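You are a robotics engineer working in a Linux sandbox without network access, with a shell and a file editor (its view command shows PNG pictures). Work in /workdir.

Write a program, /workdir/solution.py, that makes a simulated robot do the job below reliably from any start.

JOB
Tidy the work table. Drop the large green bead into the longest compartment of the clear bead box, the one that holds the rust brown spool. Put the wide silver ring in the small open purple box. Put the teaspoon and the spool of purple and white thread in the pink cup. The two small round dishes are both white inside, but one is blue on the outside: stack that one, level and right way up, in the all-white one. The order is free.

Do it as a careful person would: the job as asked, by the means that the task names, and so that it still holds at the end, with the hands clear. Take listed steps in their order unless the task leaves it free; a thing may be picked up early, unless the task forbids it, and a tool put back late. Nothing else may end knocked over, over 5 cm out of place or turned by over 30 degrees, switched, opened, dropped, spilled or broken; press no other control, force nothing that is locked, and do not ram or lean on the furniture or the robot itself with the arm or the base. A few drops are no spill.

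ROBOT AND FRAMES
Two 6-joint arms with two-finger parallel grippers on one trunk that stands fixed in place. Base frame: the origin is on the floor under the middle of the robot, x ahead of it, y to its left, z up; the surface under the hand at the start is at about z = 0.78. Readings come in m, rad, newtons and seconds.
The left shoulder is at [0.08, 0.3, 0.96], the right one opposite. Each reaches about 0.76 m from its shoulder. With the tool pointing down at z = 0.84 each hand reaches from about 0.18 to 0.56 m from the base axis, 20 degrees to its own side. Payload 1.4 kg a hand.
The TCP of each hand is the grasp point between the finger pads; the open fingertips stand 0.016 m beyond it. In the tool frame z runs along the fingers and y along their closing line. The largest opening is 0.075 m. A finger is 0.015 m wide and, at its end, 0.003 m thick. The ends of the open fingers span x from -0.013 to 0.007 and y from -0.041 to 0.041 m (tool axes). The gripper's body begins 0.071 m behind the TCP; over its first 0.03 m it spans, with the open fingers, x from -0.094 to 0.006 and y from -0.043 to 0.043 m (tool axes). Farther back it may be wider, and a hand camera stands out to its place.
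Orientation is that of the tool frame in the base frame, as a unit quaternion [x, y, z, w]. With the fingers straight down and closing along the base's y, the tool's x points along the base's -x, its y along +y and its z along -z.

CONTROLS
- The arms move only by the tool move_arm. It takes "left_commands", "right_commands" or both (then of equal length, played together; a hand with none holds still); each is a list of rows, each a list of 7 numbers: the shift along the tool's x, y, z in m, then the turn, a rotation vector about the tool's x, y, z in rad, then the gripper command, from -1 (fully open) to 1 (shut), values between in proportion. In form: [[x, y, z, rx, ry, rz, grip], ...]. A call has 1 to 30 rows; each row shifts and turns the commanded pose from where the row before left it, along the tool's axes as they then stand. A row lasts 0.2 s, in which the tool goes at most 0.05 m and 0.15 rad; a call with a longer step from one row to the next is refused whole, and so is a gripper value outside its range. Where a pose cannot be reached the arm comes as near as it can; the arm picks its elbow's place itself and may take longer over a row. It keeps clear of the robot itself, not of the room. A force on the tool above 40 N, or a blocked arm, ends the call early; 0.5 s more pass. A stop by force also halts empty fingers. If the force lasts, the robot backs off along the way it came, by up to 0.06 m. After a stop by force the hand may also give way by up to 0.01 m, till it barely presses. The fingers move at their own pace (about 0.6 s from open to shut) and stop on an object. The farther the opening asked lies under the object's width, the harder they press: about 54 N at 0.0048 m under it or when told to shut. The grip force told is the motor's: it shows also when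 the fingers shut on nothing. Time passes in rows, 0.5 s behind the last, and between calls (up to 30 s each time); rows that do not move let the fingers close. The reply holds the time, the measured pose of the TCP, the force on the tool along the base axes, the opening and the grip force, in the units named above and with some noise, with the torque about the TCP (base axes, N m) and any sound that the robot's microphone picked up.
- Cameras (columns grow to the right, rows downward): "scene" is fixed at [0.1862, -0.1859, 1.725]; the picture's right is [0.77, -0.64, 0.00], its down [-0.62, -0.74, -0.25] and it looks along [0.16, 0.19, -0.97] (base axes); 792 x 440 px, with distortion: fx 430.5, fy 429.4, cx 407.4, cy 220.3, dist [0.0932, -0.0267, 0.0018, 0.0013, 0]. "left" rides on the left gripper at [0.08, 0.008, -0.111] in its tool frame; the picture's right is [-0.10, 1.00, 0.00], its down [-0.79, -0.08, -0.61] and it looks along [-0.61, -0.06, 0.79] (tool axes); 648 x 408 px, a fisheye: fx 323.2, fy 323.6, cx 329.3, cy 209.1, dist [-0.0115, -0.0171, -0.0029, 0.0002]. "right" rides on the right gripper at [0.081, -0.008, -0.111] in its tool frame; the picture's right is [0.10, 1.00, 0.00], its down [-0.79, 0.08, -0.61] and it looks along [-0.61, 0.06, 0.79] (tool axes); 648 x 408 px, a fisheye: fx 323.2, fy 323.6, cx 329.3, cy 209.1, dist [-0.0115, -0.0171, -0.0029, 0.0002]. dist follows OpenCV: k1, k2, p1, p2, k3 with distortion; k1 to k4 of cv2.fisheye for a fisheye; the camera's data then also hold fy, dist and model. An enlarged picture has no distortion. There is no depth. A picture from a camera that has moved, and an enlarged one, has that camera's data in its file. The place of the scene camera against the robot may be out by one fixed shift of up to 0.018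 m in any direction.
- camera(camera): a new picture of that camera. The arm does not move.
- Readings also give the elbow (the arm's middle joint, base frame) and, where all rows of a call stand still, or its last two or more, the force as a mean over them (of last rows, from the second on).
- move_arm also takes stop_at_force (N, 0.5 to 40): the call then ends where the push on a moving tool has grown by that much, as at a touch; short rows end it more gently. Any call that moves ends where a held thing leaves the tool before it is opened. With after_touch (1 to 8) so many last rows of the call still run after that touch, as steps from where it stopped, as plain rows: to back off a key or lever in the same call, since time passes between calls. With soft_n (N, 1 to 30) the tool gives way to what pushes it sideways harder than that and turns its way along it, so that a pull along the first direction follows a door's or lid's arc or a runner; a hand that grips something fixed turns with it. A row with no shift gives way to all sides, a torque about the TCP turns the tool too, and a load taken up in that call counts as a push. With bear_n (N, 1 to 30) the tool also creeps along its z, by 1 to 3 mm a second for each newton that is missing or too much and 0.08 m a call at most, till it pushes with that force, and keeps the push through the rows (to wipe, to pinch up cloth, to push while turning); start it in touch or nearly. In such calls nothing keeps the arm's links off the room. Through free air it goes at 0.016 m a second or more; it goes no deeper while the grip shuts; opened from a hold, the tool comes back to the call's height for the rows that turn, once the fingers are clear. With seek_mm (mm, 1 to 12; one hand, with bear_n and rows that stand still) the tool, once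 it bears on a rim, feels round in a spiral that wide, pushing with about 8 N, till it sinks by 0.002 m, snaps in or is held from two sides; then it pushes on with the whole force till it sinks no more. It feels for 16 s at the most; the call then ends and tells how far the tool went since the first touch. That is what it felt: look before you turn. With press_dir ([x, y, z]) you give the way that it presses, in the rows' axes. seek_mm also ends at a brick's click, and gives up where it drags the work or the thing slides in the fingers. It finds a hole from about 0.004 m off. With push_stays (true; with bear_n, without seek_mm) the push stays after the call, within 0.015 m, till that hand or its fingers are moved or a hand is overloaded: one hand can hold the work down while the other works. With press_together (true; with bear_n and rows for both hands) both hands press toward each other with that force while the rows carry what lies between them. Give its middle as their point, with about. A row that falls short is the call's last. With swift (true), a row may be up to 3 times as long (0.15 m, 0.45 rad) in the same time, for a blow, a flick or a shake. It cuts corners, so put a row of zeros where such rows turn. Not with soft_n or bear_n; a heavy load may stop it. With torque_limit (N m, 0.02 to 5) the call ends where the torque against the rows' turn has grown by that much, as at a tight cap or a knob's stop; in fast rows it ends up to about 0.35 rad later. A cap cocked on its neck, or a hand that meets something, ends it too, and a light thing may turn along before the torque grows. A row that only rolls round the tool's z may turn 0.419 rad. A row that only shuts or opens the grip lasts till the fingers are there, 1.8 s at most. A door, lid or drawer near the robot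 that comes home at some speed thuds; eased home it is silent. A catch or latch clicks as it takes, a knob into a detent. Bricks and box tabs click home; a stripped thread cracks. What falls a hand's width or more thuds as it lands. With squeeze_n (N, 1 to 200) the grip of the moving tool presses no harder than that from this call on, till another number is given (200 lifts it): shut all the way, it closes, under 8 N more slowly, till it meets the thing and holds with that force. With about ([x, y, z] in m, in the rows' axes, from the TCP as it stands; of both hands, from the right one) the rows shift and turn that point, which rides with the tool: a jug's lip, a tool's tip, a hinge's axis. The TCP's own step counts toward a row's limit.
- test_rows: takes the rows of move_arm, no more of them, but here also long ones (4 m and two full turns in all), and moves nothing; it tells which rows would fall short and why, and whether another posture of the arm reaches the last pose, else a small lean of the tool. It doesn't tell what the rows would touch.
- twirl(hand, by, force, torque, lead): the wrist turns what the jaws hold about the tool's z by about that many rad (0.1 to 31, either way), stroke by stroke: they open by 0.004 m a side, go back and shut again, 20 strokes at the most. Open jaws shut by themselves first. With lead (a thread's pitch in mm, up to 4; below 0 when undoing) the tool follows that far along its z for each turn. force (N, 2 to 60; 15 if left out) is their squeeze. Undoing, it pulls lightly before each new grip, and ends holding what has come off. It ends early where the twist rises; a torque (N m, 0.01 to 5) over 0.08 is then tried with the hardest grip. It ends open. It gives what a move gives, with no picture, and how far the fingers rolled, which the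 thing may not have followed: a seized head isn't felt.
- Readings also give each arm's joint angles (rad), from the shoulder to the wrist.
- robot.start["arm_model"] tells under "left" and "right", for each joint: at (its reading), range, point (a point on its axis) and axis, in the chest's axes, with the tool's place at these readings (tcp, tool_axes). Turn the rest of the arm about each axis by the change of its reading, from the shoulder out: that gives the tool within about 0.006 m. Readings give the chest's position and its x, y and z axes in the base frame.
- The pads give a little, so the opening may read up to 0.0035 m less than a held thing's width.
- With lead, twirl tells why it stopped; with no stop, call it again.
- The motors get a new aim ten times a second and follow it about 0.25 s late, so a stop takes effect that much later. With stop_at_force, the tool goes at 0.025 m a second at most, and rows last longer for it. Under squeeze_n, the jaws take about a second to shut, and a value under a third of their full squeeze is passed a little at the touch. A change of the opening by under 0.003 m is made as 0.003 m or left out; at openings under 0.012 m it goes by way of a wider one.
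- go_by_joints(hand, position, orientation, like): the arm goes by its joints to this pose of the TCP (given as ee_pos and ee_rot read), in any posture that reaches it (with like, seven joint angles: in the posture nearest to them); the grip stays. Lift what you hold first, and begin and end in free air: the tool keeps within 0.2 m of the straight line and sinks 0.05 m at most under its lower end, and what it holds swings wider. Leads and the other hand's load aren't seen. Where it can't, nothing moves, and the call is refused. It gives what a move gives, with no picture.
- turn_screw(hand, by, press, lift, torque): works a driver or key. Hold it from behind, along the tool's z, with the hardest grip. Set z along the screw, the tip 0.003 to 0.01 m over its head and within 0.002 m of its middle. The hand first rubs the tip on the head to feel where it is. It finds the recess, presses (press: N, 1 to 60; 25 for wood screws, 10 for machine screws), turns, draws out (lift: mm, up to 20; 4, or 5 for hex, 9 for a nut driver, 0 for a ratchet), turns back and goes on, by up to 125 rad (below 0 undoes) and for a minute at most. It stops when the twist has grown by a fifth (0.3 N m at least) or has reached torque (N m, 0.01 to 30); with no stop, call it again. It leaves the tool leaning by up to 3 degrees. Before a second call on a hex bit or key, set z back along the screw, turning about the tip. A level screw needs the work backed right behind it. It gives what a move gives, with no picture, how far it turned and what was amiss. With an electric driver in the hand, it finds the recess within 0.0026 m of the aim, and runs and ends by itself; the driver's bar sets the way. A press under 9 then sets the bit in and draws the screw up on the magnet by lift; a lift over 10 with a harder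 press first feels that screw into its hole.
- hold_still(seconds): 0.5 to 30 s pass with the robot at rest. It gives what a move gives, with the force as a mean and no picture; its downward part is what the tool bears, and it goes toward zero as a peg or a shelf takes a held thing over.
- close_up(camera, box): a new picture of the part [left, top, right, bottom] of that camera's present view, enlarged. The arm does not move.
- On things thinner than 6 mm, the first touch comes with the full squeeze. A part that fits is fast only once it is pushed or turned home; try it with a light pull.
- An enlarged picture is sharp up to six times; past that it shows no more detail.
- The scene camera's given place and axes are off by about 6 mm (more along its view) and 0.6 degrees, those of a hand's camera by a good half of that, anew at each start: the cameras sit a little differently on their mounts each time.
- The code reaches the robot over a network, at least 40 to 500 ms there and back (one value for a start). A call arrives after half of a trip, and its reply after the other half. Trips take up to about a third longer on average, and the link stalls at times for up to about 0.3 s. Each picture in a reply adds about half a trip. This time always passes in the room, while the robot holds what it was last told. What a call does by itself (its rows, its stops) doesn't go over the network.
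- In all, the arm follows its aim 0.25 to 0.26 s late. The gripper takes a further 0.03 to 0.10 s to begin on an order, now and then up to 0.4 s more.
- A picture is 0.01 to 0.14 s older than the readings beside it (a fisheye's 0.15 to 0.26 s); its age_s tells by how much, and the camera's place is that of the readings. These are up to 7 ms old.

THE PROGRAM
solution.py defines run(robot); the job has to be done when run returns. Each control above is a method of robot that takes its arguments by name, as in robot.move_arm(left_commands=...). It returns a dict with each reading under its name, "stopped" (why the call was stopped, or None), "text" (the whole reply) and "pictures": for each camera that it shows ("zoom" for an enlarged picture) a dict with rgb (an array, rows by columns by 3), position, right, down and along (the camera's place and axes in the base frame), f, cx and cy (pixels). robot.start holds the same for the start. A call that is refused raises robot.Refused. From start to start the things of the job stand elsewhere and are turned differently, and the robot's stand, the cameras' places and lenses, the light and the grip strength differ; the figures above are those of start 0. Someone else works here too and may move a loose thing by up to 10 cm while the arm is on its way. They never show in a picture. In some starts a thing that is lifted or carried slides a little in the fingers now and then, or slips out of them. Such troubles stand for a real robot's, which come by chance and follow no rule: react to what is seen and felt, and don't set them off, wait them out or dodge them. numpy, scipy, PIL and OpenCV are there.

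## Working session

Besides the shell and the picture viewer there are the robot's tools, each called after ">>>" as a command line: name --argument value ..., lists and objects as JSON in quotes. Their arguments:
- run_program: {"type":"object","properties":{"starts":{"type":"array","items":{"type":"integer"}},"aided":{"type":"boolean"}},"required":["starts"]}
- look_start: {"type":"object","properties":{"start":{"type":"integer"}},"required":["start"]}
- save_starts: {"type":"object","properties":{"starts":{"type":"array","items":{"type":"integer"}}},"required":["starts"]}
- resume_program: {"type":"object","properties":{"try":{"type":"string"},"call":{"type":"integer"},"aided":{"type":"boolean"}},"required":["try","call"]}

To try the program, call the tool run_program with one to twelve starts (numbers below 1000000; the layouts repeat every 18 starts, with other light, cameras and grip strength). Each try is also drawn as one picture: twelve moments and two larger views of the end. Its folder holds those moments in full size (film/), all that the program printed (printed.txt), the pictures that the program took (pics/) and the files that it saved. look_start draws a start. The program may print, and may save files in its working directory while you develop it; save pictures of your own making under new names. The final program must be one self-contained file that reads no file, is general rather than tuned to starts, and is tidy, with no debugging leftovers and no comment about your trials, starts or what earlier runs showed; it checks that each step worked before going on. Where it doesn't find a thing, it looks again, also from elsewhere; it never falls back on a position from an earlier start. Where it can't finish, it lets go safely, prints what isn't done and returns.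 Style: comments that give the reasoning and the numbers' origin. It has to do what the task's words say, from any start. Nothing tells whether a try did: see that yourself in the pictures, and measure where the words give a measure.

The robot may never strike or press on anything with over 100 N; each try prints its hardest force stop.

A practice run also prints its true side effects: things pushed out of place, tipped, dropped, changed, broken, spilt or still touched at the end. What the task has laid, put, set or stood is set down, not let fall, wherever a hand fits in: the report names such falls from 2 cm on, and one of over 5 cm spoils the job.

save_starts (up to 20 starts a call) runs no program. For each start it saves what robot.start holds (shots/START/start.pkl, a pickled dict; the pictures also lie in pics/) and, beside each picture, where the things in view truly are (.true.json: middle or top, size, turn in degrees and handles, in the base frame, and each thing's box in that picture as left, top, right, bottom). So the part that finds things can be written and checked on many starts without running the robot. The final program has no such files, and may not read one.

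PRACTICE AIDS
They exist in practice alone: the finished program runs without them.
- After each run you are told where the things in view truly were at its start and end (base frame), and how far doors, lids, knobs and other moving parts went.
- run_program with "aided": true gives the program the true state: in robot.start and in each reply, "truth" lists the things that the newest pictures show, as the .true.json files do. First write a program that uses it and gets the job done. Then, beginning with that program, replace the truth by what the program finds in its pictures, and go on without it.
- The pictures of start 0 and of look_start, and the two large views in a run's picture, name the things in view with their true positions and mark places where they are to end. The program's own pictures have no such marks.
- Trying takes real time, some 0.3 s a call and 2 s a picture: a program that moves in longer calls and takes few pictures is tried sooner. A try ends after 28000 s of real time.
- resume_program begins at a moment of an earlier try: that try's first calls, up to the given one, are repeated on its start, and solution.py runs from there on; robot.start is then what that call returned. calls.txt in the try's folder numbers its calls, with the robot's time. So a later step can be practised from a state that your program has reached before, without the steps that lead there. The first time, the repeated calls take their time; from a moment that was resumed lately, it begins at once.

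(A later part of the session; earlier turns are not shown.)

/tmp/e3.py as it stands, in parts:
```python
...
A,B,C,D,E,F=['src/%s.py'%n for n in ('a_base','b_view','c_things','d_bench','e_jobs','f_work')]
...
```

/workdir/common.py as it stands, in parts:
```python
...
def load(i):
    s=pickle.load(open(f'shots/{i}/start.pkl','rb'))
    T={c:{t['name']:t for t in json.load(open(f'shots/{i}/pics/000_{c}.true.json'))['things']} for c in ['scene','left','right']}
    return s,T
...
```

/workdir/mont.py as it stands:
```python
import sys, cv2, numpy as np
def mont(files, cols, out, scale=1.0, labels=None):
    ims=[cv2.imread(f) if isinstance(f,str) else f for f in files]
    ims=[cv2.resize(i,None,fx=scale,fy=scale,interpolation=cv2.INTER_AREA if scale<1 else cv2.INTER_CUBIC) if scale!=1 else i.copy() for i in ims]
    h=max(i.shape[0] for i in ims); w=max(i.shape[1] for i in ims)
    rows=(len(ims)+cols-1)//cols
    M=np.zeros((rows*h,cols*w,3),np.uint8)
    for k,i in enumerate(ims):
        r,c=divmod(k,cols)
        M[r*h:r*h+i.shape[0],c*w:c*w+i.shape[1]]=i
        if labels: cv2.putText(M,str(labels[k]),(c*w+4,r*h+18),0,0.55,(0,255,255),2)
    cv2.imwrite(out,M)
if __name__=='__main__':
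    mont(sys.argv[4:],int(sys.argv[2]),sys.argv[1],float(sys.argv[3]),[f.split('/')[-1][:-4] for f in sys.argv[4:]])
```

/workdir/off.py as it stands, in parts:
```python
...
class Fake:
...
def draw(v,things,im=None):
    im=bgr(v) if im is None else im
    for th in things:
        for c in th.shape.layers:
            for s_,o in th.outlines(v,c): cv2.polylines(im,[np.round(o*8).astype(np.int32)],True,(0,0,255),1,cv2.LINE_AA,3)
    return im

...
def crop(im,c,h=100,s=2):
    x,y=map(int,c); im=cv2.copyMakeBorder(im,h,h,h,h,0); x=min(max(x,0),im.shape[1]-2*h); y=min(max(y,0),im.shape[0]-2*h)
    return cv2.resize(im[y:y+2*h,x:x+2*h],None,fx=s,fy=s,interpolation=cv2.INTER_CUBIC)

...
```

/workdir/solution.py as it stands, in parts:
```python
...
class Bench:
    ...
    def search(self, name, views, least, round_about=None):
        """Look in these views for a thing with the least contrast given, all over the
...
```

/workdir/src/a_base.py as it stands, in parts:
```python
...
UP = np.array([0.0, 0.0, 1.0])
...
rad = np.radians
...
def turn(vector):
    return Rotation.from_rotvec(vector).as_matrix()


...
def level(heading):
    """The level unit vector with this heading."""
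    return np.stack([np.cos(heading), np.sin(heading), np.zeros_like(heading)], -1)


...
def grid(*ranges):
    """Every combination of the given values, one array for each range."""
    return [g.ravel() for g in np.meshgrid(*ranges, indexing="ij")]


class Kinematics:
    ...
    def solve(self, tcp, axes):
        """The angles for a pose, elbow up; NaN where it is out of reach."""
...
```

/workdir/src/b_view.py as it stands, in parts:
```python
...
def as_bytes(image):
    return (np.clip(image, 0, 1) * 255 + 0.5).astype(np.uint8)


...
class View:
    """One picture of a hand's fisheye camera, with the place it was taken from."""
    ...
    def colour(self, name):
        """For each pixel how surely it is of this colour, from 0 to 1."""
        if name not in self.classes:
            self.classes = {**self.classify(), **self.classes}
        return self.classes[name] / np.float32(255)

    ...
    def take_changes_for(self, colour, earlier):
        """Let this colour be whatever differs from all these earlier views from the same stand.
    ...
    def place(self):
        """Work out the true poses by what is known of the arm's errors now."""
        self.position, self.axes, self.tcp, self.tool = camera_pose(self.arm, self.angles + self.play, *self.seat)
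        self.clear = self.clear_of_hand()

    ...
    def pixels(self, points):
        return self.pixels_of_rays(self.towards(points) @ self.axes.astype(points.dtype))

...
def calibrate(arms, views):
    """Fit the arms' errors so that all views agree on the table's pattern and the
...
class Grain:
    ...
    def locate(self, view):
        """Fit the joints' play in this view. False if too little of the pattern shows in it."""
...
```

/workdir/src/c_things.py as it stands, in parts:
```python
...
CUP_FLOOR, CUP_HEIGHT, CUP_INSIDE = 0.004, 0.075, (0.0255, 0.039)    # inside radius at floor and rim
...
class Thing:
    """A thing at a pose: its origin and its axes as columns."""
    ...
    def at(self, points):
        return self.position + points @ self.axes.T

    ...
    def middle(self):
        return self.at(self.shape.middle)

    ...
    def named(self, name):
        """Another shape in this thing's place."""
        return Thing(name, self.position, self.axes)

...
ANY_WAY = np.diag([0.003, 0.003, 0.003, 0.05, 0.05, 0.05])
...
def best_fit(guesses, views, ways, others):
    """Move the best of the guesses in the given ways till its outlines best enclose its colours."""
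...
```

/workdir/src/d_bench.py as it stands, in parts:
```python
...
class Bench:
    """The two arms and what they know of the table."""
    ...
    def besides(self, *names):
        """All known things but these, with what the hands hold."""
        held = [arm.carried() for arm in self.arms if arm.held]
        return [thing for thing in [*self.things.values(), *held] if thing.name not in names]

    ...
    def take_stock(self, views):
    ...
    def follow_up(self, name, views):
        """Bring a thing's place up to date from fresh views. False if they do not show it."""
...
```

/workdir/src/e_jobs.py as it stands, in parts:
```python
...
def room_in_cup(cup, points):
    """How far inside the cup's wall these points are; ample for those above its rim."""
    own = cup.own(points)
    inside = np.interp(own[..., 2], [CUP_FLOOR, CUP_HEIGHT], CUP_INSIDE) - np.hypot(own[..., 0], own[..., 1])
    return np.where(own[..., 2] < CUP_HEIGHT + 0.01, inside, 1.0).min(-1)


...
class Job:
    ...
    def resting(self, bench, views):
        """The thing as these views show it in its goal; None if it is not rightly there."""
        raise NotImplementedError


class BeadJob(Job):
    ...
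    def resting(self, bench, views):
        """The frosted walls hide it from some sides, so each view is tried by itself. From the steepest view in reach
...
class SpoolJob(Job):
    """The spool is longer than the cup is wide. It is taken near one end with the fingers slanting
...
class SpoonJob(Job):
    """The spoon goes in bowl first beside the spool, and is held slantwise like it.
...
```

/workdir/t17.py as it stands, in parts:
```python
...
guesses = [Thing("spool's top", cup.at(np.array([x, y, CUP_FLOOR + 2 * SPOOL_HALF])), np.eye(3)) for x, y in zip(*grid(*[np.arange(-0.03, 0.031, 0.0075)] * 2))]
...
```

```bash
cd /workdir && cat > spoonstat.py <<'E'
import glob,re,os,sys
for f in sorted(glob.glob('runs/*/trace.txt')):
    if int(f.split('/')[1][:3])<int(sys.argv[1]): continue
    L=open(f).read().split('\n'); out=[]; on=False; g='?'; z0=0
    for i,l in enumerate(L):
        if 'GRASP spoon' in l:
            on=True; m=re.search(r'GRASP spoon (\S+) (\S+) \[(.*?)\] (h\S+) (t\d+)',l)
            if m: z0=float(m.group(3).split()[2]); g=m.group(2)[0]+' '+m.group(5)
        elif 'GRASP' in l: on=False
        if on and 'opening' in l and '(0.0, 25)' in l:
            m=re.search(r'\(0.0, 25\) (\S+) (\S+) \[(.*?)\]',l); out.append('|%s dz%+.1f o%.1f'%(g,1000*(float(m.group(3).split()[2])-z0),1000*float(m.group(1))))
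        if on and 'PLACE spoon' in l:
            o='%.1f'%(1000*float(re.search(r'open (\S+)',l).group(1)))
            if not out or not out[-1].endswith(o): out.append(o)
        if on and 'SETBACK' in l: out.append('!'+l.split('SETBACK in')[1][-28:])
    if out: print(f.split('/')[1],' '.join(out))
E
python3 spoonstat.py 22; sed -n 140,183p solution.py; sed -n 1500,1540p solution.py; sed -n 1,40p solution.py
```

```text
022_start10 |r t39 dz+1.5 o6.1
022_start15 |l t14 dz+2.8 o6.2
022_start16 |r t41 dz+0.2 o6.3 5.9 1.8
022_start17 |l t9 dz+0.2 o6.3
022_start5 |l t34 dz+1.2 o6.6
022_start9 |l t20 dz+1.6 o6.7 6.4
026_start58 |l t13 dz+2.0 o6.6
026_start59 |r t17 dz+0.1 o6.3 !pose is now the measured one |l t34 dz+0.8 o6.5 !pose is now the measured one |l t34 dz+1.1 o6.5
026_start60 |l t27 dz+1.4 o6.2
026_start61 |l t7 dz+2.4 o6.5 !pose is now the measured one |l t9 dz+0.9 o6.9 !pose is now the measured one !he spoon is not where it was |l t10 dz+2.4 o6.1 !pose is now the measured one !he spoon is not where it was !he spoon is not where it was !he spoon is not where it was !he spoon is not where it was !he spoon is not where it was !he spoon is not where it was
026_start62 |l t14 dz+7.9 o0.0 !he spoon is not where it was |l t14 dz+0.5 o7.0 !pose is now the measured one |r t14 dz+0.3 o6.1
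026_start63 |l t14 dz+2.2 o7.0
028_start64 !pose is now the measured one |r t27 dz+2.2 o6.7
028_start66 |l t8 dz+1.1 o7.0 6.9
028_start67 |r t27 dz+2.1 o6.2
028_start68 |l t14 dz+2.7 o6.7
028_start70 |l t9 dz+1.7 o6.9
028_start71 |l t10 dz+0.2 o6.5
029_start65 |r t17 dz+2.1 o6.3
029_start67 |r t26 dz+2.1 o6.2
029_start69 |l t8 dz+1.8 o7.0 6.9
029_start70 |l t8 dz+2.1 o6.5 6.3 6.5
029_start79 |l t7 dz+2.4 o6.2
030_start103 |r t27 dz+2.3 o6.7 !pose is now the measured one |r t39 dz+1.9 o6.5 6.2
030_start67 |r t27 dz+1.4 o6.2
030_start74 |l t19 dz+2.4 o6.4 6.2
030_start85 |r t26 dz+2.1 o6.7 6.4
030_start89 |l t9 dz+0.1 o6.8
030_start92 |l t26 dz+1.4 o6.3
031_start104 |l t14 dz+1.7 o6.4 6.1
031_start105 |l t14 dz+1.3 o6.5
031_start106 |r t35 dz+0.5 o6.6
031_start108 |r t8 dz+1.5 o6.7
031_start109 |l t0 dz+1.1 o6.8
031_start111 |l t9 dz+0.9 o6.7 !pose is now the measured one |l t10 dz+1.0 o6.7
035_start218 |l t20 dz+2.6 o6.7
036_start128 |l t26 dz+0.8 o6.1
036_start146 |l t27 dz+1.6 o6.2
036_start164 |l t27 dz+1.4 o6.6 6.2 5.9
036_start218 |l t27 dz+1.9 o6.4
040_start313 |l t7 dz+3.0 o6.3 5.9
040_start314 |l t14 dz+3.1 o1.5 !he spoon is not where it was |l t14 dz+0.6 o6.6
040_start323 |l t9 dz+0.4 o6.5
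                         np.pi / 2 + self.sign * yaw, self.sign * roll], -1)

    def slack(self, q):
        """How far the nearest joint is from its end. An elbow 0.35 rad from straight counts
        as one, since the hand is slow to settle there and lies far from where it is read."""
        room = np.minimum(q - self.limits[:, 0], self.limits[:, 1] - q).min(-1)
        return np.nan_to_num(np.minimum(room, (q[..., 2] - self.bend - 0.35) / 2), nan=-1.0)


# A finger in tool axes, as sections (z, least x, thickness): its edge on the
# camera's side runs straight at x = FINGER_FRONT, the other slants at 45 degrees.
FINGER = np.array([[TIP, -0.006, 0.003], [-0.013, -0.033, 0.007],
                   [-0.035, -0.053, 0.015], [-0.060, -0.097, 0.025]])
FINGER_FRONT = 0.006
# The rest of the hand as balls (x, y, z, radius): the rail, the motor, the camera.
HAND_BALLS = np.array(
    [[x, y, -0.076, 0.016] for x in (-0.082, -0.057, -0.033, -0.008) for y in (-0.03, 0.0, 0.03)]
    + [[-0.044, 0.0, z, 0.032] for z in (-0.105, -0.135)]
    + [[-0.084, 0.0, -0.1, 0.016], [0.02, 0.0, -0.122, 0.012], [0.05, 0.0, -0.122, 0.012],
       [0.087, 0.0, -0.12, 0.026]])


def finger_points(opening, side, depths):
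    """Points round one finger's sections at these depths (tool axes)."""
    back = np.interp(-depths, -FINGER[:, 0], FINGER[:, 1])
    thick = np.interp(-depths, -FINGER[:, 0], FINGER[:, 2])
    return np.concatenate([
        np.stack([back + (FINGER_FRONT - back) * a, side * (opening / 2 + thick * b), depths], -1)
        for a in (0.0, 0.33, 0.67, 1.0) for b in (0.0, 1.0)])


def finger_slices(opening):
    depths = np.linspace(TIP, -0.062, 9)
    return [finger_points(opening, side, depths[k:k + 2]) for side in (-1, 1) for k in range(8)]


# ------------------------------------------------------------------ moving

# How far each joint trails its command while it turns, measured on slow moves; the
# shoulder's figure is for each metre of reach, since its friction grows with its load.
TRAILING = np.array([0.0035, 0.029, 0.006, 0.006, 0.0055, 0.005])
STILL = np.zeros(6)


        return np.array([arm.kin.solve(self.tcps + offset, self.axes) for offset in (*self.way, 0, self.go)])


def pinch(points, axes, depth):
    """The TCPs that bring these points between the pads, with the fingers' lowest corner depth below."""
    x, z = grid(np.arange(-0.03, 0.0061, 0.001), np.arange(TIP - 0.025, TIP + 1e-6, 0.001))
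    pad = np.stack([x, 0 * x, z], -1)[x >= np.interp(-z, -FINGER[:, 0], FINGER[:, 1]) - 1e-6]
    heights = axes[:, 2] @ pad.T
    heights -= heights.min(1, keepdims=True) + depth
    weights = np.exp(-(heights / 0.0012) ** 2 - ((pad - [0, 0, TIP]) ** 2).sum(1) / 0.02 ** 2)
    return points - apply(axes, weights @ pad / weights.sum(1, keepdims=True))


def round_about(point, depth, cost_of_tilt):
    """Grasps from above of a thing that is round about the vertical through this point."""
    heading, tilt = grid(HEADINGS, rad([-24, -12, 0, 12, 24, 34, 42, 48]))
    axes = tool_axes(heading, tilt)
    return Options(pinch(point, axes, depth), axes, cost_of_tilt * np.abs(tilt))


def slanting(toward, camera, slant, aside):
    """Tool axes for a long thing that lies along toward: the fingers slant that way and lean
    aside round it; the camera is ahead of them (1) or behind them (-1)."""
    return turn(aside[:, None] * toward) @ tool_axes(heading_of(toward) + np.pi * (camera > 0), -camera * slant)


def lowered(held, axes, own_point, places, floor):
    """The TCPs that bring a point of the held thing over these places, and its lowest point to floor."""
    tcps = places - axes @ held.at(own_point)
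    tcps[:, 2] = floor - (axes[:, 2] @ held.at(held.shape.points).T).min(1)
    return tcps


def hanging(direction, heading, lean, aside):
    """Tool axes that point a direction of the tool's x-z plane down, with the fingers toward
    heading; its upper end then leans back toward the hand by lean, and sideways by aside."""
    tilt = np.arctan2(direction[0], direction[2])
    heading = heading + np.pi * (tilt < 0)
    return turn(aside[:, None] * level(heading)) @ tool_axes(heading, tilt - np.sign(tilt) * lean)


"""Tidy the bead table with two arms and their hand cameras.

The arms' readings are off by several degrees, so the program first looks at the
table from a number of postures and works out the joints' true zeros from the
grain of the wood. The same pictures show where the things stand. Each thing is
then looked at again from close by before it is taken, and so is its goal before
it is let go; what has moved or slipped meanwhile is found and taken anew.

Lengths are in metres, angles in radians, places in the base frame. A pose is a
pair (TCP, tool axes as columns). Sizes of things were measured in pictures.
"""
import contextlib
import itertools

import cv2
import numpy as np
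from scipy.ndimage import distance_transform_edt, map_coordinates
from scipy.optimize import least_squares, minimize
from scipy.spatial import ConvexHull
from scipy.spatial.distance import cdist
from scipy.spatial.transform import Rotation

TABLE = 0.78                        # the table top, as the task gives it
MAT = TABLE + 0.004                 # the top of the knitted mat on it
UP = np.array([0.0, 0.0, 1.0])
DOWN_AXES = np.diag([-1.0, 1.0, -1.0])   # fingers down, camera toward the robot
FULL_OPENING = 0.075
TIP = 0.016                         # the fingertips stand this far beyond the TCP
rad = np.radians


class Setback(Exception):
    """A step did not work out; it is begun again after a fresh look."""


MISHAPS = (Setback, ValueError, cv2.error)      # the last two: a fit that breaks down on an odd picture


# ------------------------------------------------------------------ geometry
```

```bash
cd /workdir && cat runs/038_start314/pics/390_left.json; echo; cat runs/038_start314/pics/000_left.json; echo; ls shots | tr '\n' ' '; sed -n 84,140p solution.py; sed -n 1076,1275p solution.py
```

```text
{"position": [0.3252, -0.0442, 1.0175], "right": [-0.4608, 0.6597, -0.5937], "down": [0.6355, 0.7122, 0.2982], "along": [0.6195, -0.2399, -0.7474], "f": 323.2, "cx": 329.3, "cy": 209.1, "fy": 323.6, "dist": [-0.0115, -0.0171, -0.0029, 0.0002], "model": "fisheye", "age_s": 0.238}
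{"position": [0.3163, 0.3099, 0.9969], "right": [0.0968, 0.9953, -0.008], "down": [0.7848, -0.0715, 0.6156], "along": [0.6121, -0.0659, -0.7881], "f": 323.2, "cx": 329.3, "cy": 209.1, "fy": 323.6, "dist": [-0.0115, -0.0171, -0.0029, 0.0002], "model": "fisheye", "age_s": 0.242}
0 1 10 11 12 13 14 15 16 17 18 19 2 20 21 22 23 24 25 26 27 28 29 3 30 31 32 33 34 35 36 37 38 39 4 40 41 42 43 44 45 46 47 48 49 5 50 51 52 53 54 55 56 57 6 7 8 9 class Kinematics:
    """One arm in closed form: a turn about the vertical, three parallel pitch
    joints, then yaw and roll about one point. Works on whole arrays of postures."""

    JOINTS = [0, 1, 3, 4, 5, 6]     # the third of the seven readings is no joint

    def __init__(self, model, chest, sign):
        points = np.array(model["point"])[self.JOINTS] + chest
        at = np.array(model["at"])[self.JOINTS]
        roll_axis = unit(np.array(model["axis"][6]))
        base, shoulder, elbow, wrist, yaw_point, roll_point = points
        hub = roll_point + roll_axis * ((yaw_point - roll_point) @ roll_axis)
        self.sign = sign            # the right arm (-1) mirrors the left (+1)
        self.limits = np.array(model["range"])[self.JOINTS]
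        self.base = np.array([base[0], base[1], shoulder[2]])
        self.neck, self.upper, self.fore, self.link = (
            np.linalg.norm(b - a) for a, b in
            ((self.base, shoulder), (shoulder, elbow), (elbow, wrist), (wrist, hub)))
        self.bend = at[1] + at[2] - np.arccos((wrist - elbow)[2] / self.fore)
        self.hub_to_tcp = np.array(model["tool_axes"]) @ (model["tcp"] + chest - hub)
        self.shift = np.zeros(3)    # where the whole arm truly stands, less where it is said to

    def chain(self, q):
        """Elbow, wrist, the hub of yaw and roll, TCP and tool axes at the angles q."""
        q = np.moveaxis(q, -1, 0)
        azimuth, pitch = -self.sign * q[0], q[1] + q[2] + q[3]
        out = level(azimuth)

        def limb(length, angle):
            return length * (np.sin(angle)[..., None] * out + np.cos(angle)[..., None] * UP)

        elbow = self.base + self.shift + self.neck * out + limb(self.upper, q[1])
        wrist = elbow + limb(self.fore, q[1] + q[2] - self.bend)
        hub = wrist + limb(self.link, pitch)
        hand = np.stack([pitch - np.pi, self.sign * (q[4] - np.pi / 2), self.sign * q[5]], -1)
        axes = turn(azimuth[..., None] * UP) @ Rotation.from_euler("YXZ", hand).as_matrix() @ DOWN_AXES
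        return elbow, wrist, hub, hub + axes @ self.hub_to_tcp, axes

    def pose(self, q):
        return self.chain(q)[3:]

    def solve(self, tcp, axes):
        """The angles for a pose, elbow up; NaN where it is out of reach."""
        hub = tcp - axes @ self.hub_to_tcp - self.base - self.shift
        azimuth = heading_of(hub)
        m = turn(-azimuth[..., None] * UP) @ axes @ DOWN_AXES
        pitch = np.arctan2(m[..., 0, 2], m[..., 2, 2]) + np.pi
        yaw = -np.arcsin(np.clip(m[..., 1, 2], -1, 1))
        roll = np.arctan2(m[..., 1, 0], m[..., 1, 1])
        out = np.hypot(hub[..., 0], hub[..., 1]) - self.neck - self.link * np.sin(pitch)
        up = hub[..., 2] - self.link * np.cos(pitch)
        cos = (out ** 2 + up ** 2 - self.upper ** 2 - self.fore ** 2) / (2 * self.upper * self.fore)
        fold = np.where(np.abs(cos) < 1, np.arccos(np.clip(cos, -1, 1)), np.nan)
        lift = np.arctan2(out, up) - np.arctan2(self.fore * np.sin(fold), self.upper + self.fore * cos)
        elbow = fold + self.bend
        return np.stack([-self.sign * azimuth, lift, elbow, wrap(pitch - lift - elbow),
                         np.pi / 2 + self.sign * yaw, self.sign * roll], -1)
# their mirror images. They show the whole reach and turn every joint, 0.18 m over the table.
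SURVEY = [(0.40, 0.30, 0.97, 0, 0, 0), (0.42, 0.30, 0.96, 90, 0, 0), (0.29, 0.30, 0.99, 0, 0, 0),
          (0.45, 0.32, 1.02, 10, 20, 0), (0.56, 0.17, 1.02, -10, 35, 0), (0.60, 0.13, 1.00, -20, 40, 90),
          (0.45, 0.10, 1.00, -25, 20, 0), (0.50, 0.08, 1.00, -25, 25, -90), (0.42, 0.14, 0.98, -100, 22, 0),
          (0.38, 0.28, 0.96, -110, 0, 0), (0.27, 0.12, 0.99, -25, 0, 0)]
PARKED = (0.25, 0.52, 0.98, 40, 0, 0)
# The beam that carries the arms, their feet and the camera's pole, with the margin that the robot keeps.
TRUNK = blocks(([-0.2, -0.44, 0.7], [0.16, 0.44, 0.885]), ([0.0, -0.04, 0.8], [0.13, 0.04, 1.8]),
               *[([-0.02, y - 0.06, 0.8], [0.13, y + 0.06, 1.0]) for y in (-0.3, 0.3)])
CAMERA_SEAT = np.array([0.08, 0.0, -0.111])
VOXEL, CLUTTER_HEIGHT = 0.01, 0.13


def strayed_from(point):
    """The corners of the area in which a thing may be: it may be moved by 0.1 m, and its place is not known exactly."""
    return point[:2] - 0.125, point[:2] + 0.125


def posture(arm, x, y, z, heading, tilt, roll):
    """The true angles at which the arm reads this pose, mirrored for the right arm."""
    axes = tool_axes(rad(arm.sign * heading), rad(tilt), rad(arm.sign * roll))
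    return arm.kin.solve(np.array([x, arm.sign * y, z]) + arm.kin.shift, axes) + arm.zeros


def in_base(tcps, axes, points):
    """Points given in tool axes, for each of many poses."""
    return tcps[:, None] + points @ np.swapaxes(axes, 1, 2)


def arm_balls(arm, postures):
    """Middles and radii of balls that fill the hand behind its fingers, and the links."""
    elbow, wrist, hub, tcps, axes = arm.kin.chain(postures)
    links = [hub, (hub + wrist) / 2] + [wrist + part * (elbow - wrist) for part in np.linspace(0, 1, 6)]
    return (np.concatenate([in_base(tcps, axes, HAND_BALLS[:, :3]), np.stack(links, 1)], 1),
            np.append(HAND_BALLS[:, 3], [0.045] * len(links)))


def claimed_balls(arm):
    """Balls that fill an arm with its fingers, where it is and where it is about to go."""
    postures = np.array([arm.angles, *arm.ahead[::2]])
    balls, radii = arm_balls(arm, postures)
    fingers = in_base(*arm.kin.pose(postures), np.array([[0.0, 0.0, 0.0], [-0.02, 0.0, -0.04]]))
    return np.concatenate([balls, fingers], 1).reshape(-1, 3), np.tile(np.append(radii, [0.04, 0.05]), len(postures))


def both_fingers(opening):
    depths = np.array([TIP, 0.01, 0.003, -0.005, -0.013, -0.024, -0.035, -0.048, -0.06])
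    return np.concatenate([finger_points(opening, side, depths) for side in (-1, 1)])


class Bench:
    """The two arms and what they know of the table."""

    def __init__(self, robot):
        readings = dict(robot.start)
        self.arms = [Arm(robot, name, readings) for name in ("left", "right")]
        self.things = {}            # what stands on the table, by name
        self.inside = {}            # for each thing that lies in its goal, the goal's name
        self.laid_anew = set()      # the names of those that were taken and laid down again
        self.hard_to_see = None     # the name of one that was just missed though it was there
        self.mat = self.scale = None    # the slabs; the scale is the one under a raised dish
        self.clutter = None         # distance to all else, on a grid
        self.first_views, self.first_things = [], []    # the table as it was found

    def other(self, arm):
        return self.arms[arm is self.arms[0]]

    def besides(self, *names):
        """All known things but these, with what the hands hold."""
        held = [arm.carried() for arm in self.arms if arm.held]
        return [thing for thing in [*self.things.values(), *held] if thing.name not in names]

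    def ground(self, points):
        """The height of what a thing would lie on at these points."""
        height = np.full(points.shape[:-1], TABLE)
        for slab in filter(None, (self.mat, self.scale)):
            height[slab.beside(points) < 0] = slab.middle[2]
        return height

    def surely_table(self, points):
        """Whether points lie between the mat and the things as they first stood. The table's
        edges are hard to tell from the wooden floor, but they cannot run there."""
        things = [thing.at(thing.shape.points) for thing in self.first_things]
        edges = ConvexHull(np.concatenate([self.mat.outline, *things])[:, :2]).equations
        return (points[..., :2] @ edges[:, :2].T + edges[:, 2]).max(-1) < 0

    def update(self, thing):
        """Note a thing's new place; what lies in it has gone along."""
        for name, goal in self.inside.items():
            if goal == thing.name:
                self.things[name] = self.things[name].moved(thing.position - self.things[goal].position)
        self.things[thing.name] = thing

    # ---- the first look round

    def survey(self):
        views = []
        for arm in self.arms:
            tcp = arm.pose[0]
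            arm.slide(np.array([tcp[0], tcp[1], max(tcp[2], 0.96)]), speed=0.15)
        for arm in self.arms:
            for pose in SURVEY:
                with contextlib.suppress(Setback):      # a view from where it got to serves as well
                    arm.follow(joint_path(arm.intended, posture(arm, *pose)))
                views.append(arm.look())
            arm.follow(joint_path(arm.intended, posture(arm, *PARKED)))
        if calibrate(self.arms, views) < 300:
            print("Little of the table's grain could be matched; the arms may be some millimetres out.")
        self.take_stock(views)

    def take_stock(self, views):
        self.mat = Slab("mat", views, MAT)
        self.arms[0].grain = self.arms[1].grain = Grain(views, self.mat)
        for name in ("cup", "purple box", "bead box", "bead", "spool"):
            self.search(name, views, FAIR)
        self.tell_dishes_apart(views)
        for name in ("spoon", "ring"):      # bare metal last, when its look-alikes are known
            self.search(name, views, FAIR)
        self.map_clutter(views)
        self.first_views, self.first_things = views, list(self.things.values())
        for view in views:
            view.classes.clear()            # they fill much memory and are seldom needed again

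    def search(self, name, views, least, round_about=None):
        """Look in these views for a thing with the least contrast given, all over the
        table or as far as it may have strayed from a point. True if it was found."""
        low, high = (REACH_LOW, REACH_HIGH) if round_about is None else strayed_from(round_about)
        if name == "blue dish":
            guesses = likely_places(stances(name)[0], views, low, high, self.ground, self.besides(name))
            if "white dish" in self.things:     # it may have slipped and lie partly on that
                on_white = self.things["white dish"].at(circle(0.03, NESTED, 6))
                guesses += [Thing(name, point, np.eye(3)) for point in on_white]
            return self.search_dish(views, guesses)
        for thing in candidates(name, views, low, high, self.ground, self.besides(name)):
            if thing.match > max(least, CERTAIN) or thing.match > least and not self.was_always_there(thing):
                self.update(thing)
                return True
        return False

    def search_dish(self, views, guesses):
        """Look for the blue dish by its rim, which also tells how high and how slanting it lies."""
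        white = self.things.get("white dish")
        rims = [fit_rim(guess, best_views(guess, views)[:2]) for guess in guesses]
        for rim in sorted(rims, key=lambda rim: -rim.contrast):
            if rim.contrast > RIM_SEEN and (white is None or np.linalg.norm(rim.position - white.position) > 0.007):
                if judged(rim, views).contrast > 0.25:
                    self.update(rim)
                    return True
        return False

    def was_always_there(self, thing):
        """Whether the first views show something else like a thing in its place: then it may be a look-alike."""
        if any(first.name == thing.name and apart(first, thing) < 0.02 for first in self.first_things):
            return False
        return judged(thing.moved(0), best_views(thing, self.first_views), self.first_things).contrast > 0.25

    def tell_dishes_apart(self, views):
        """Find the two white rims, at whatever height, and see which has a blue wall under it."""
        others, rims = self.besides("white dish", "blue dish"), []
        for guess in likely_places(stances("blue dish")[0], views, REACH_LOW, REACH_HIGH,
                                   lambda points: TABLE + 0.015, others, 5):
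            rim = fit(guess, best_views(guess, views), ANY_WAY[:3], others)
            if rim.contrast > FAIR and abs(rim.position[2] - TABLE - 0.02) < 0.04:
                rims.append(rim)
        for rim in sorted(rims, key=lambda rim: -rim.contrast)[:2]:
            whole, shares = rim.named("white dish"), np.zeros(2)
            for view in views:
                wall = cv2.erode(whole.silhouette(view, "white") & ~rim.silhouette(view, "white") & view.clear,
                                 np.ones((3, 3), np.uint8))
                shares += (view.colour("navy") * wall).sum(), (view.colour("white") * wall).sum()
            dish = rim if shares[0] > shares[1] else whole
            if dish.name not in self.things:
                if dish.position[2] > TABLE + 0.012 and self.scale is None:
                    self.scale = Slab("black", views, dish.position[2], dish)
                dish.position[2] = self.ground(dish.position)
                self.things[dish.name] = fit(dish, best_views(dish, views), dish.level_ways, others)

    def map_clutter(self, views):
        """Space is free where a view sees through it to the table or to a known thing.
        All other space counts as taken, up to the height of the tallest clutter."""
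        level_points = plane_points(REACH_LOW, REACH_HIGH, VOXEL, TABLE)
        layers = np.arange(0, CLUTTER_HEIGHT + 0.05, VOXEL)
        points = (level_points[:, :, None] + layers[:, None] * UP).reshape(len(level_points), -1, 3)
        free = np.zeros(points.shape[:2])
        for view in views:
            bare = np.maximum(view.colour("wood") + view.colour("mat"), 0)
            for thing in self.things.values():
                for colour in thing.shape.layers:
                    bare = np.maximum(bare, widened(thing.silhouette(view, colour), 3))
            if self.scale is not None:
                bare = np.maximum(bare, view.covered([self.scale.outline]))
            # Closing takes out studs, seams and the fringes between colours.
            bare = cv2.morphologyEx(bare, cv2.MORPH_CLOSE, np.ones((7, 7), np.uint8)) * view.clear
            free += view.sample(bare, points) > 0.7
        free = (free > 0).reshape(*level_points.shape[:2], -1) | (layers > CLUTTER_HEIGHT)
        taken = ~np.maximum.accumulate(free, axis=2)        # nothing floats
        taken[:, :, :2] = False                             # papers and the like are no obstacle to the hand's bulk
        self.clutter = distance_transform_edt(~taken) * VOXEL - VOXEL / 2

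    # ---- keeping clear
```

>>> save_starts --starts '[313,314,323]'

```text
shots/313: start.pkl, pics/000_scene.true.json, pics/000_right.true.json, pics/000_left.true.json
shots/314: start.pkl, pics/000_scene.true.json, pics/000_right.true.json, pics/000_left.true.json
shots/323: start.pkl, pics/000_scene.true.json, pics/000_right.true.json, pics/000_left.true.json
```

```bash
cd /workdir && sed -n 556,717p solution.py; grep -c "" runs/0[23]*/trace.txt | wc -l; grep -h "DONE spoon\|DONE bead" runs/0[234]*/trace.txt | awk '{print $5,$6}' | sort | uniq -c
```

```text
def grain_map(view, points, lowest):
    """The table's fine pattern as seen from above, evened in contrast, and where it is
    in sight from an elevation of lowest or more."""
    grey = view.sample(np.log(view.rgb.mean(2, dtype=np.float32) + 10), points)
    fine = cv2.GaussianBlur(grey, (0, 0), 0.8) - cv2.GaussianBlur(grey, (0, 0), 5)
    fine /= np.sqrt(cv2.GaussianBlur(fine ** 2, (0, 0), 8) + 1e-5)
    return fine, view.sees(points) & (-unit(view.towards(points))[..., 2] > np.sin(lowest))


def fills(mask, half):
    """Where a patch of this half size lies wholly within a mask."""
    return cv2.erode(mask.astype(np.uint8), np.ones((2 * half, 2 * half), np.uint8)) > 0


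def patch_spots(usable, spacing, edge):
    spots = np.zeros_like(usable)
    spots[edge:-edge:spacing, edge:-edge:spacing] = True
    return np.argwhere(spots & usable)


def patch_shift(first, second, i, j, half, room):
    """By how many cells the patch of one grain map at (i, j) lies off in another; None if it is not found."""
    edge = half + room
    fit = cv2.matchTemplate(second[i - edge:i + edge, j - edge:j + edge],
                            first[i - half:i + half, j - half:j + half], cv2.TM_CCOEFF_NORMED)
    _, best, _, (column, row) = cv2.minMaxLoc(fit)
    if best < 0.55 or not (0 < row < 2 * room and 0 < column < 2 * room):
        return None
    return np.array([row - room + peak_offset(fit[row - 1:row + 2, column]),
                     column - room + peak_offset(fit[row, column - 1:column + 2]), 0])


def peak_offset(three):
    return 0.5 * (three[0] - three[2]) / min(three[0] - 2 * three[1] + three[2], -1e-6)


def softened(gaps):
    """Gaps, in units of their noise, so weighed that wrong matches count little.
    Neighbouring patches overlap, so each counts half."""
    size = (gaps ** 2).sum(1, keepdims=True) + 1e-9
    return (0.5 * gaps * np.sqrt(np.log1p(size) / size)).ravel()


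def match_grain(views, step, search):
    """Find the same patches of table in pairs of views. Returns for each match the
    two views' numbers, the two rays, and whether the patch is of the knitted mat."""
    def mapped(view):   # its grain, where a patch is wholly in sight, and where that is of wood and of the mat
        fine, seen = grain_map(view, points, rad(32))
        return as_bytes(fine / 8 + 0.5), fills(seen, half), *(
            cv2.blur(view.sample(view.colour(colour), points), (2 * half, 2 * half)) > 0.8
            for colour in ("wood", "mat"))

    points = plane_points(REACH_LOW, REACH_HIGH, step, TABLE)
    half, room = int(0.021 / step), int(search / step)
    grain, whole, wood, mat = zip(*map(mapped, views))
    matches = []
    for a, b in itertools.combinations(range(len(views)), 2):
        both = patch_spots(whole[a] & whole[b] & (wood[a] | mat[a]), half, half + room)
        for i, j in both[::len(both) // 40 + 1]:
            shift = patch_shift(grain[a], grain[b], i, j, half, room)
            if shift is not None:
                matches.append([a, b, *unit((points[i, j] - views[a].position) @ views[a].axes),
                                *unit((points[i, j] + step * shift - views[b].position) @ views[b].axes), mat[a][i, j]])
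    return np.array(matches).reshape(-1, 9)


def calibrate(arms, views):
    """Fit the arms' errors so that all views agree on the table's pattern and the
    fingertips show where they are. Returns the number of matches that then agree."""
    own = [[k for k, view in enumerate(views) if view.arm is arm] for arm in arms]
    tips = [fingertip_pixels([views[k] for k in ks]) for ks in own]
    angles = np.array([view.angles for view in views])
    seats = [np.array([view.seat[k] for view in views]) for k in (0, 1)]
    told = [arm.kin.pose(angles[ks])[0].mean(0) for arm, ks in zip(arms, own)]
    # Expected sizes of the unknowns, from the task's figures: per arm six zeros, the
    # mount's turn and shift and the arm's shift; the mat's thickness; per view the joints' play.
    spread = np.concatenate([np.tile([0.05] * 6 + [0.006] * 3 + [0.004] * 3 + [0.02] * 3, 2), [0.004],
                             np.tile([0.002, 0.002, 0.002, 0.005, 0.005, 0.005], len(views))])

    def adopt(x):
        x = np.append(x, np.zeros(len(spread) - len(x))) * spread
        for arm, errors in zip(arms, x[:30].reshape(2, 15)):
            arm.offsets, arm.mount, arm.kin.shift = errors[:6], errors[6:12], errors[12:]
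        return x[30], x[31:].reshape(-1, 6)

    def misfit(x, matches, noise):
        mat, play = adopt(x)
        position, axes, others = np.zeros((len(views), 3)), np.zeros((len(views), 3, 3)), [x]
        for arm, ks, seen, middle in zip(arms, own, tips, told):
            position[ks], axes[ks], tcp, tool = camera_pose(arm, angles[ks] + play[ks], seats[0][ks], seats[1][ks])
            marks = (tcp[:, None] + TIP_MARKS @ np.swapaxes(tool, 1, 2) - position[ks, None]) @ axes[ks]
            others.append((views[ks[0]].pixels_of_rays(marks.mean(0)) - seen).ravel() / 0.3)
            others.append((tcp.mean(0) - middle) / 0.008)   # on the whole the TCP is read about right
        a, b = matches[:, :2].astype(int).T
        height = TABLE + mat * matches[:, 8]
        gap = (meet_plane(position[a], apply(axes[a], matches[:, 2:5]), height)
               - meet_plane(position[b], apply(axes[b], matches[:, 5:8]), height))[:, :2] / noise
        return np.concatenate([softened(gap), *others])

    # From coarse to fine; the joints' play is let in only at the last stage.
    x = np.zeros(31)
    for step, search, noises in ((0.002, 0.05, (0.015, 0.004)), (0.002, 0.02, (0.002,)), (0.001, 0.005, (0.0007,))):
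        matches = match_grain(views, step, search)
        if step < 0.002:
            x = np.append(x, np.zeros(6 * len(views)))
        for noise in noises:
            x = least_squares(misfit, x, args=(matches, noise), max_nfev=12, ftol=1e-4).x
        for view, play in zip(views, adopt(x)[1]):
            view.play = play
            view.place()
    gaps = np.linalg.norm(misfit(x, matches, 0.0007)[:2 * len(matches)].reshape(-1, 2), axis=1)
    return int((gaps < 0.5).sum())


class Grain:
    """A map of the pattern of wood and mat, a millimetre a cell, made from calibrated views.
    It tells later views where they truly are: sag changes with the posture, by up to 5 mm."""

    def __init__(self, views, mat):
        self.points = plane_points(REACH_LOW, REACH_HIGH, 0.001, TABLE)
        self.on_mat = mat.beside(self.points) < 0
        self.points[self.on_mat, 2] = MAT
        total, weights = np.zeros((2, *self.points.shape[:2]), np.float32)
        for view in views:
            fine, usable = self.seen_in(view)
            weight = cv2.blur(fills(usable, 5).astype(np.float32), (9, 9)) * view.sharpness(self.points) ** 2
            total += fine * weight
            weights += weight
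        self.pattern, self.known = total / (weights + 1e-3), weights > 0.01

    def seen_in(self, view):
        fine, seen = grain_map(view, self.points, rad(22))
        wood, mat = (view.sample(view.colour(colour), self.points) for colour in ("wood", "mat"))
        return fine, seen & (np.where(self.on_mat, mat, wood) > 0.5)

    def locate(self, view):
        """Fit the joints' play in this view. False if too little of the pattern shows in it."""
        def gaps(x):
            position, axes, _, _ = camera_pose(view.arm, view.angles + spread * x, *view.seat)
            return (meet_plane(position, rays @ axes.T, targets[:, 2]) - targets)[:, :2]

        half, spread, x = 14, 0.008, np.zeros(6)
        for room, noises in ((16, (0.004, 0.0015)), (4, (0.0007,))):
            fine, usable = self.seen_in(view)
            spots = patch_spots(fills(usable & self.known, half - 4), 10, half + room)
            found = [(self.points[i, j], shift) for i, j in spots[::len(spots) // 400 + 1]
                     if (shift := patch_shift(fine, self.pattern, i, j, half, room)) is not None]
            if len(found) < 15:
                return False
            seen, shifts = np.swapaxes(found, 0, 1)
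            rays, targets = unit((seen - view.position) @ view.axes), seen + 0.001 * shifts
            for noise in noises:
                x = least_squares(lambda x: np.append(softened(gaps(x) / noise), x), x, max_nfev=15).x
            # Most matches must agree, on a play that joints can have.
            if np.median(np.linalg.norm(gaps(x), axis=1)) > 0.002 or np.abs(x).max() > 4:
                return False
            view.play = spread * x
            view.place()
        return True
# ------------------------------------------------------------------ the things
58
      6 bead False
     46 bead True
     48 spoon True
```

```bash
cd /workdir && cat > fake.py <<'E'
"""replay of a clean run (no log): views from the pictures' json"""
from off import *
import json, os
def pic(f):
    p=json.load(open(f[:-3]+'json')); p={k:np.array(v) if isinstance(v,list) and k!='dist' else v for k,v in p.items()}
    p['rgb']=cv2.imread(f)[...,::-1].copy(); return p
def fake_run(d):
    st=pickle.load(open('shots/%s/start.pkl'%d.split('start')[-1],'rb'))
    B=Bench(Fake(st)); A={a.name:a for a in B.arms}; seat={}
    for n,a in A.items():
        p=pic(f'{d}/pics/000_{n}.png'); seat[n]=View(a,p).seat; a.wood=None
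    files=sorted((f for f in glob.glob(d+'/pics/*.png') if not f.split('/')[-1].startswith('000')),key=lambda f:int(f.split('/')[-1].split('_')[0]))
    def view(f,opening=0.075):
        if isinstance(f,int): f=next(x for x in files if int(x.split('/')[-1].split('_')[0])==f)
        n=f[:-4].split('_')[-1]; a=A[n]; p=pic(f)
        tool=np.array([p['right'],p['down'],p['along']]).T@seat[n][1].T; u,_,vt=np.linalg.svd(tool); tool=u@vt
        q=a.kin.solve(p['position']-tool@seat[n][0]+a.kin.shift,tool)
        a.readings[n+'_joint angles']=np.insert(q,2,0); a.readings[n+'_opening']=opening; a.aim=q
        v=View(a,p); v.file=f
        if a.grain is not None: v.ok=a.grain.locate(v)
        return v
    V=[view(f) for f in files[:22]]; c=d+'/cal.pkl'
    if not os.path.exists(c):
        calibrate(B.arms,V); pickle.dump(([(a.offsets,a.mount,a.kin.shift) for a in B.arms],[v.play for v in V]),open(c,'wb'))
    X,P=pickle.load(open(c,'rb'))
    for a,x in zip(B.arms,X): a.offsets,a.mount,a.kin.shift=x
    for v,p in zip(V,P): v.play=p; v.place()
    B.take_stock(V)
    return B,view
E
cat > t50.py <<'E'
from fake import *
B,view=fake_run('runs/038_start314')
for t in B.things.values(): print(t.name,t.middle.round(3))
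job=SpoonJob(); v=view(240,.056); v2=view(237,.056)
B.things.pop('spoon'); B.things.pop('ring'); B.things.pop('bead');B.things.pop('spool')
print(B.follow_up('cup',[v,v2])); B.things['spool']=SpoolJob().resting(B,[v,v2]); B.inside['spool']='cup'
be=[view(k,.028) for k in (355,365,390)]; be[2].take_changes_for('silver',be[:2])
others=[view(393,.028),view(396,.0156),view(399,.0156)]
ims=[]
for vs in ([be[2]],others[:2],others):
    print('cup',B.follow_up('cup',vs),B.things['cup'].position.round(3))
    cup=B.things['cup']; guesses=[]
    leanings = grid(rad(np.arange(-180, 180, 7.5)), rad(np.arange(0, 41, 4)), [-0.018, 0.0, 0.018])
    for heading, lean, back in zip(*leanings):
        axes = turn(heading * UP) @ turn([0, np.pi / 2 + lean, 0])
        tip = cup.at((CUP_FLOOR + 0.003) * UP) + back * level(heading)
        guesses.append(Thing("spoon's handle", tip - axes @ job.POINT, axes))
    h=best_fit(guesses, vs, ANY_WAY[:5], B.besides('spoon')); print(h.contrast,h.seen,h.named('spoon').middle.round(3),room_in_cup(cup,h.at(job.POINT)[None]))
    if len(vs)!=2:
      for v in vs:
        c=v.pixels(cup.position+.1*UP)
        ims+=[crop(draw(v,[h]),c,110),crop(draw(v,[h],cv2.cvtColor(as_bytes(v.colour('silver')*v.clear),cv2.COLOR_GRAY2BGR)),c,110)]
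cv2.imwrite('/tmp/s1.png',np.vstack([np.hstack(ims[0::2]),np.hstack(ims[1::2])]))
E
time python3 t50.py
```

```text
cup [ 0.459 -0.185  0.817]
purple box [0.369 0.165 0.793]
bead box [0.733 0.052 0.803]
bead [0.458 0.15  0.787]
spool [ 0.32  -0.095  0.799]
white dish [ 0.455 -0.352  0.792]
blue dish [ 0.709 -0.235  0.828]
spoon [ 0.456 -0.008  0.787]
ring [0.45  0.286 0.785]
True
cup True [ 0.454 -0.188  0.78 ]
0.5796895547041604 0.7370114326477051 [ 0.443 -0.139  0.846] -0.0060964572415111405
cup True [ 0.454 -0.189  0.78 ]
0.23680862420077226 1.0 [ 0.501 -0.239  0.855] -0.013396165995377334
cup True [ 0.454 -0.188  0.78 ]
0.24659208434876295 1.0 [ 0.498 -0.241  0.856] -0.009116940299355447
real	0m28.883s
user	0m30.696s
sys	0m1.027s
```

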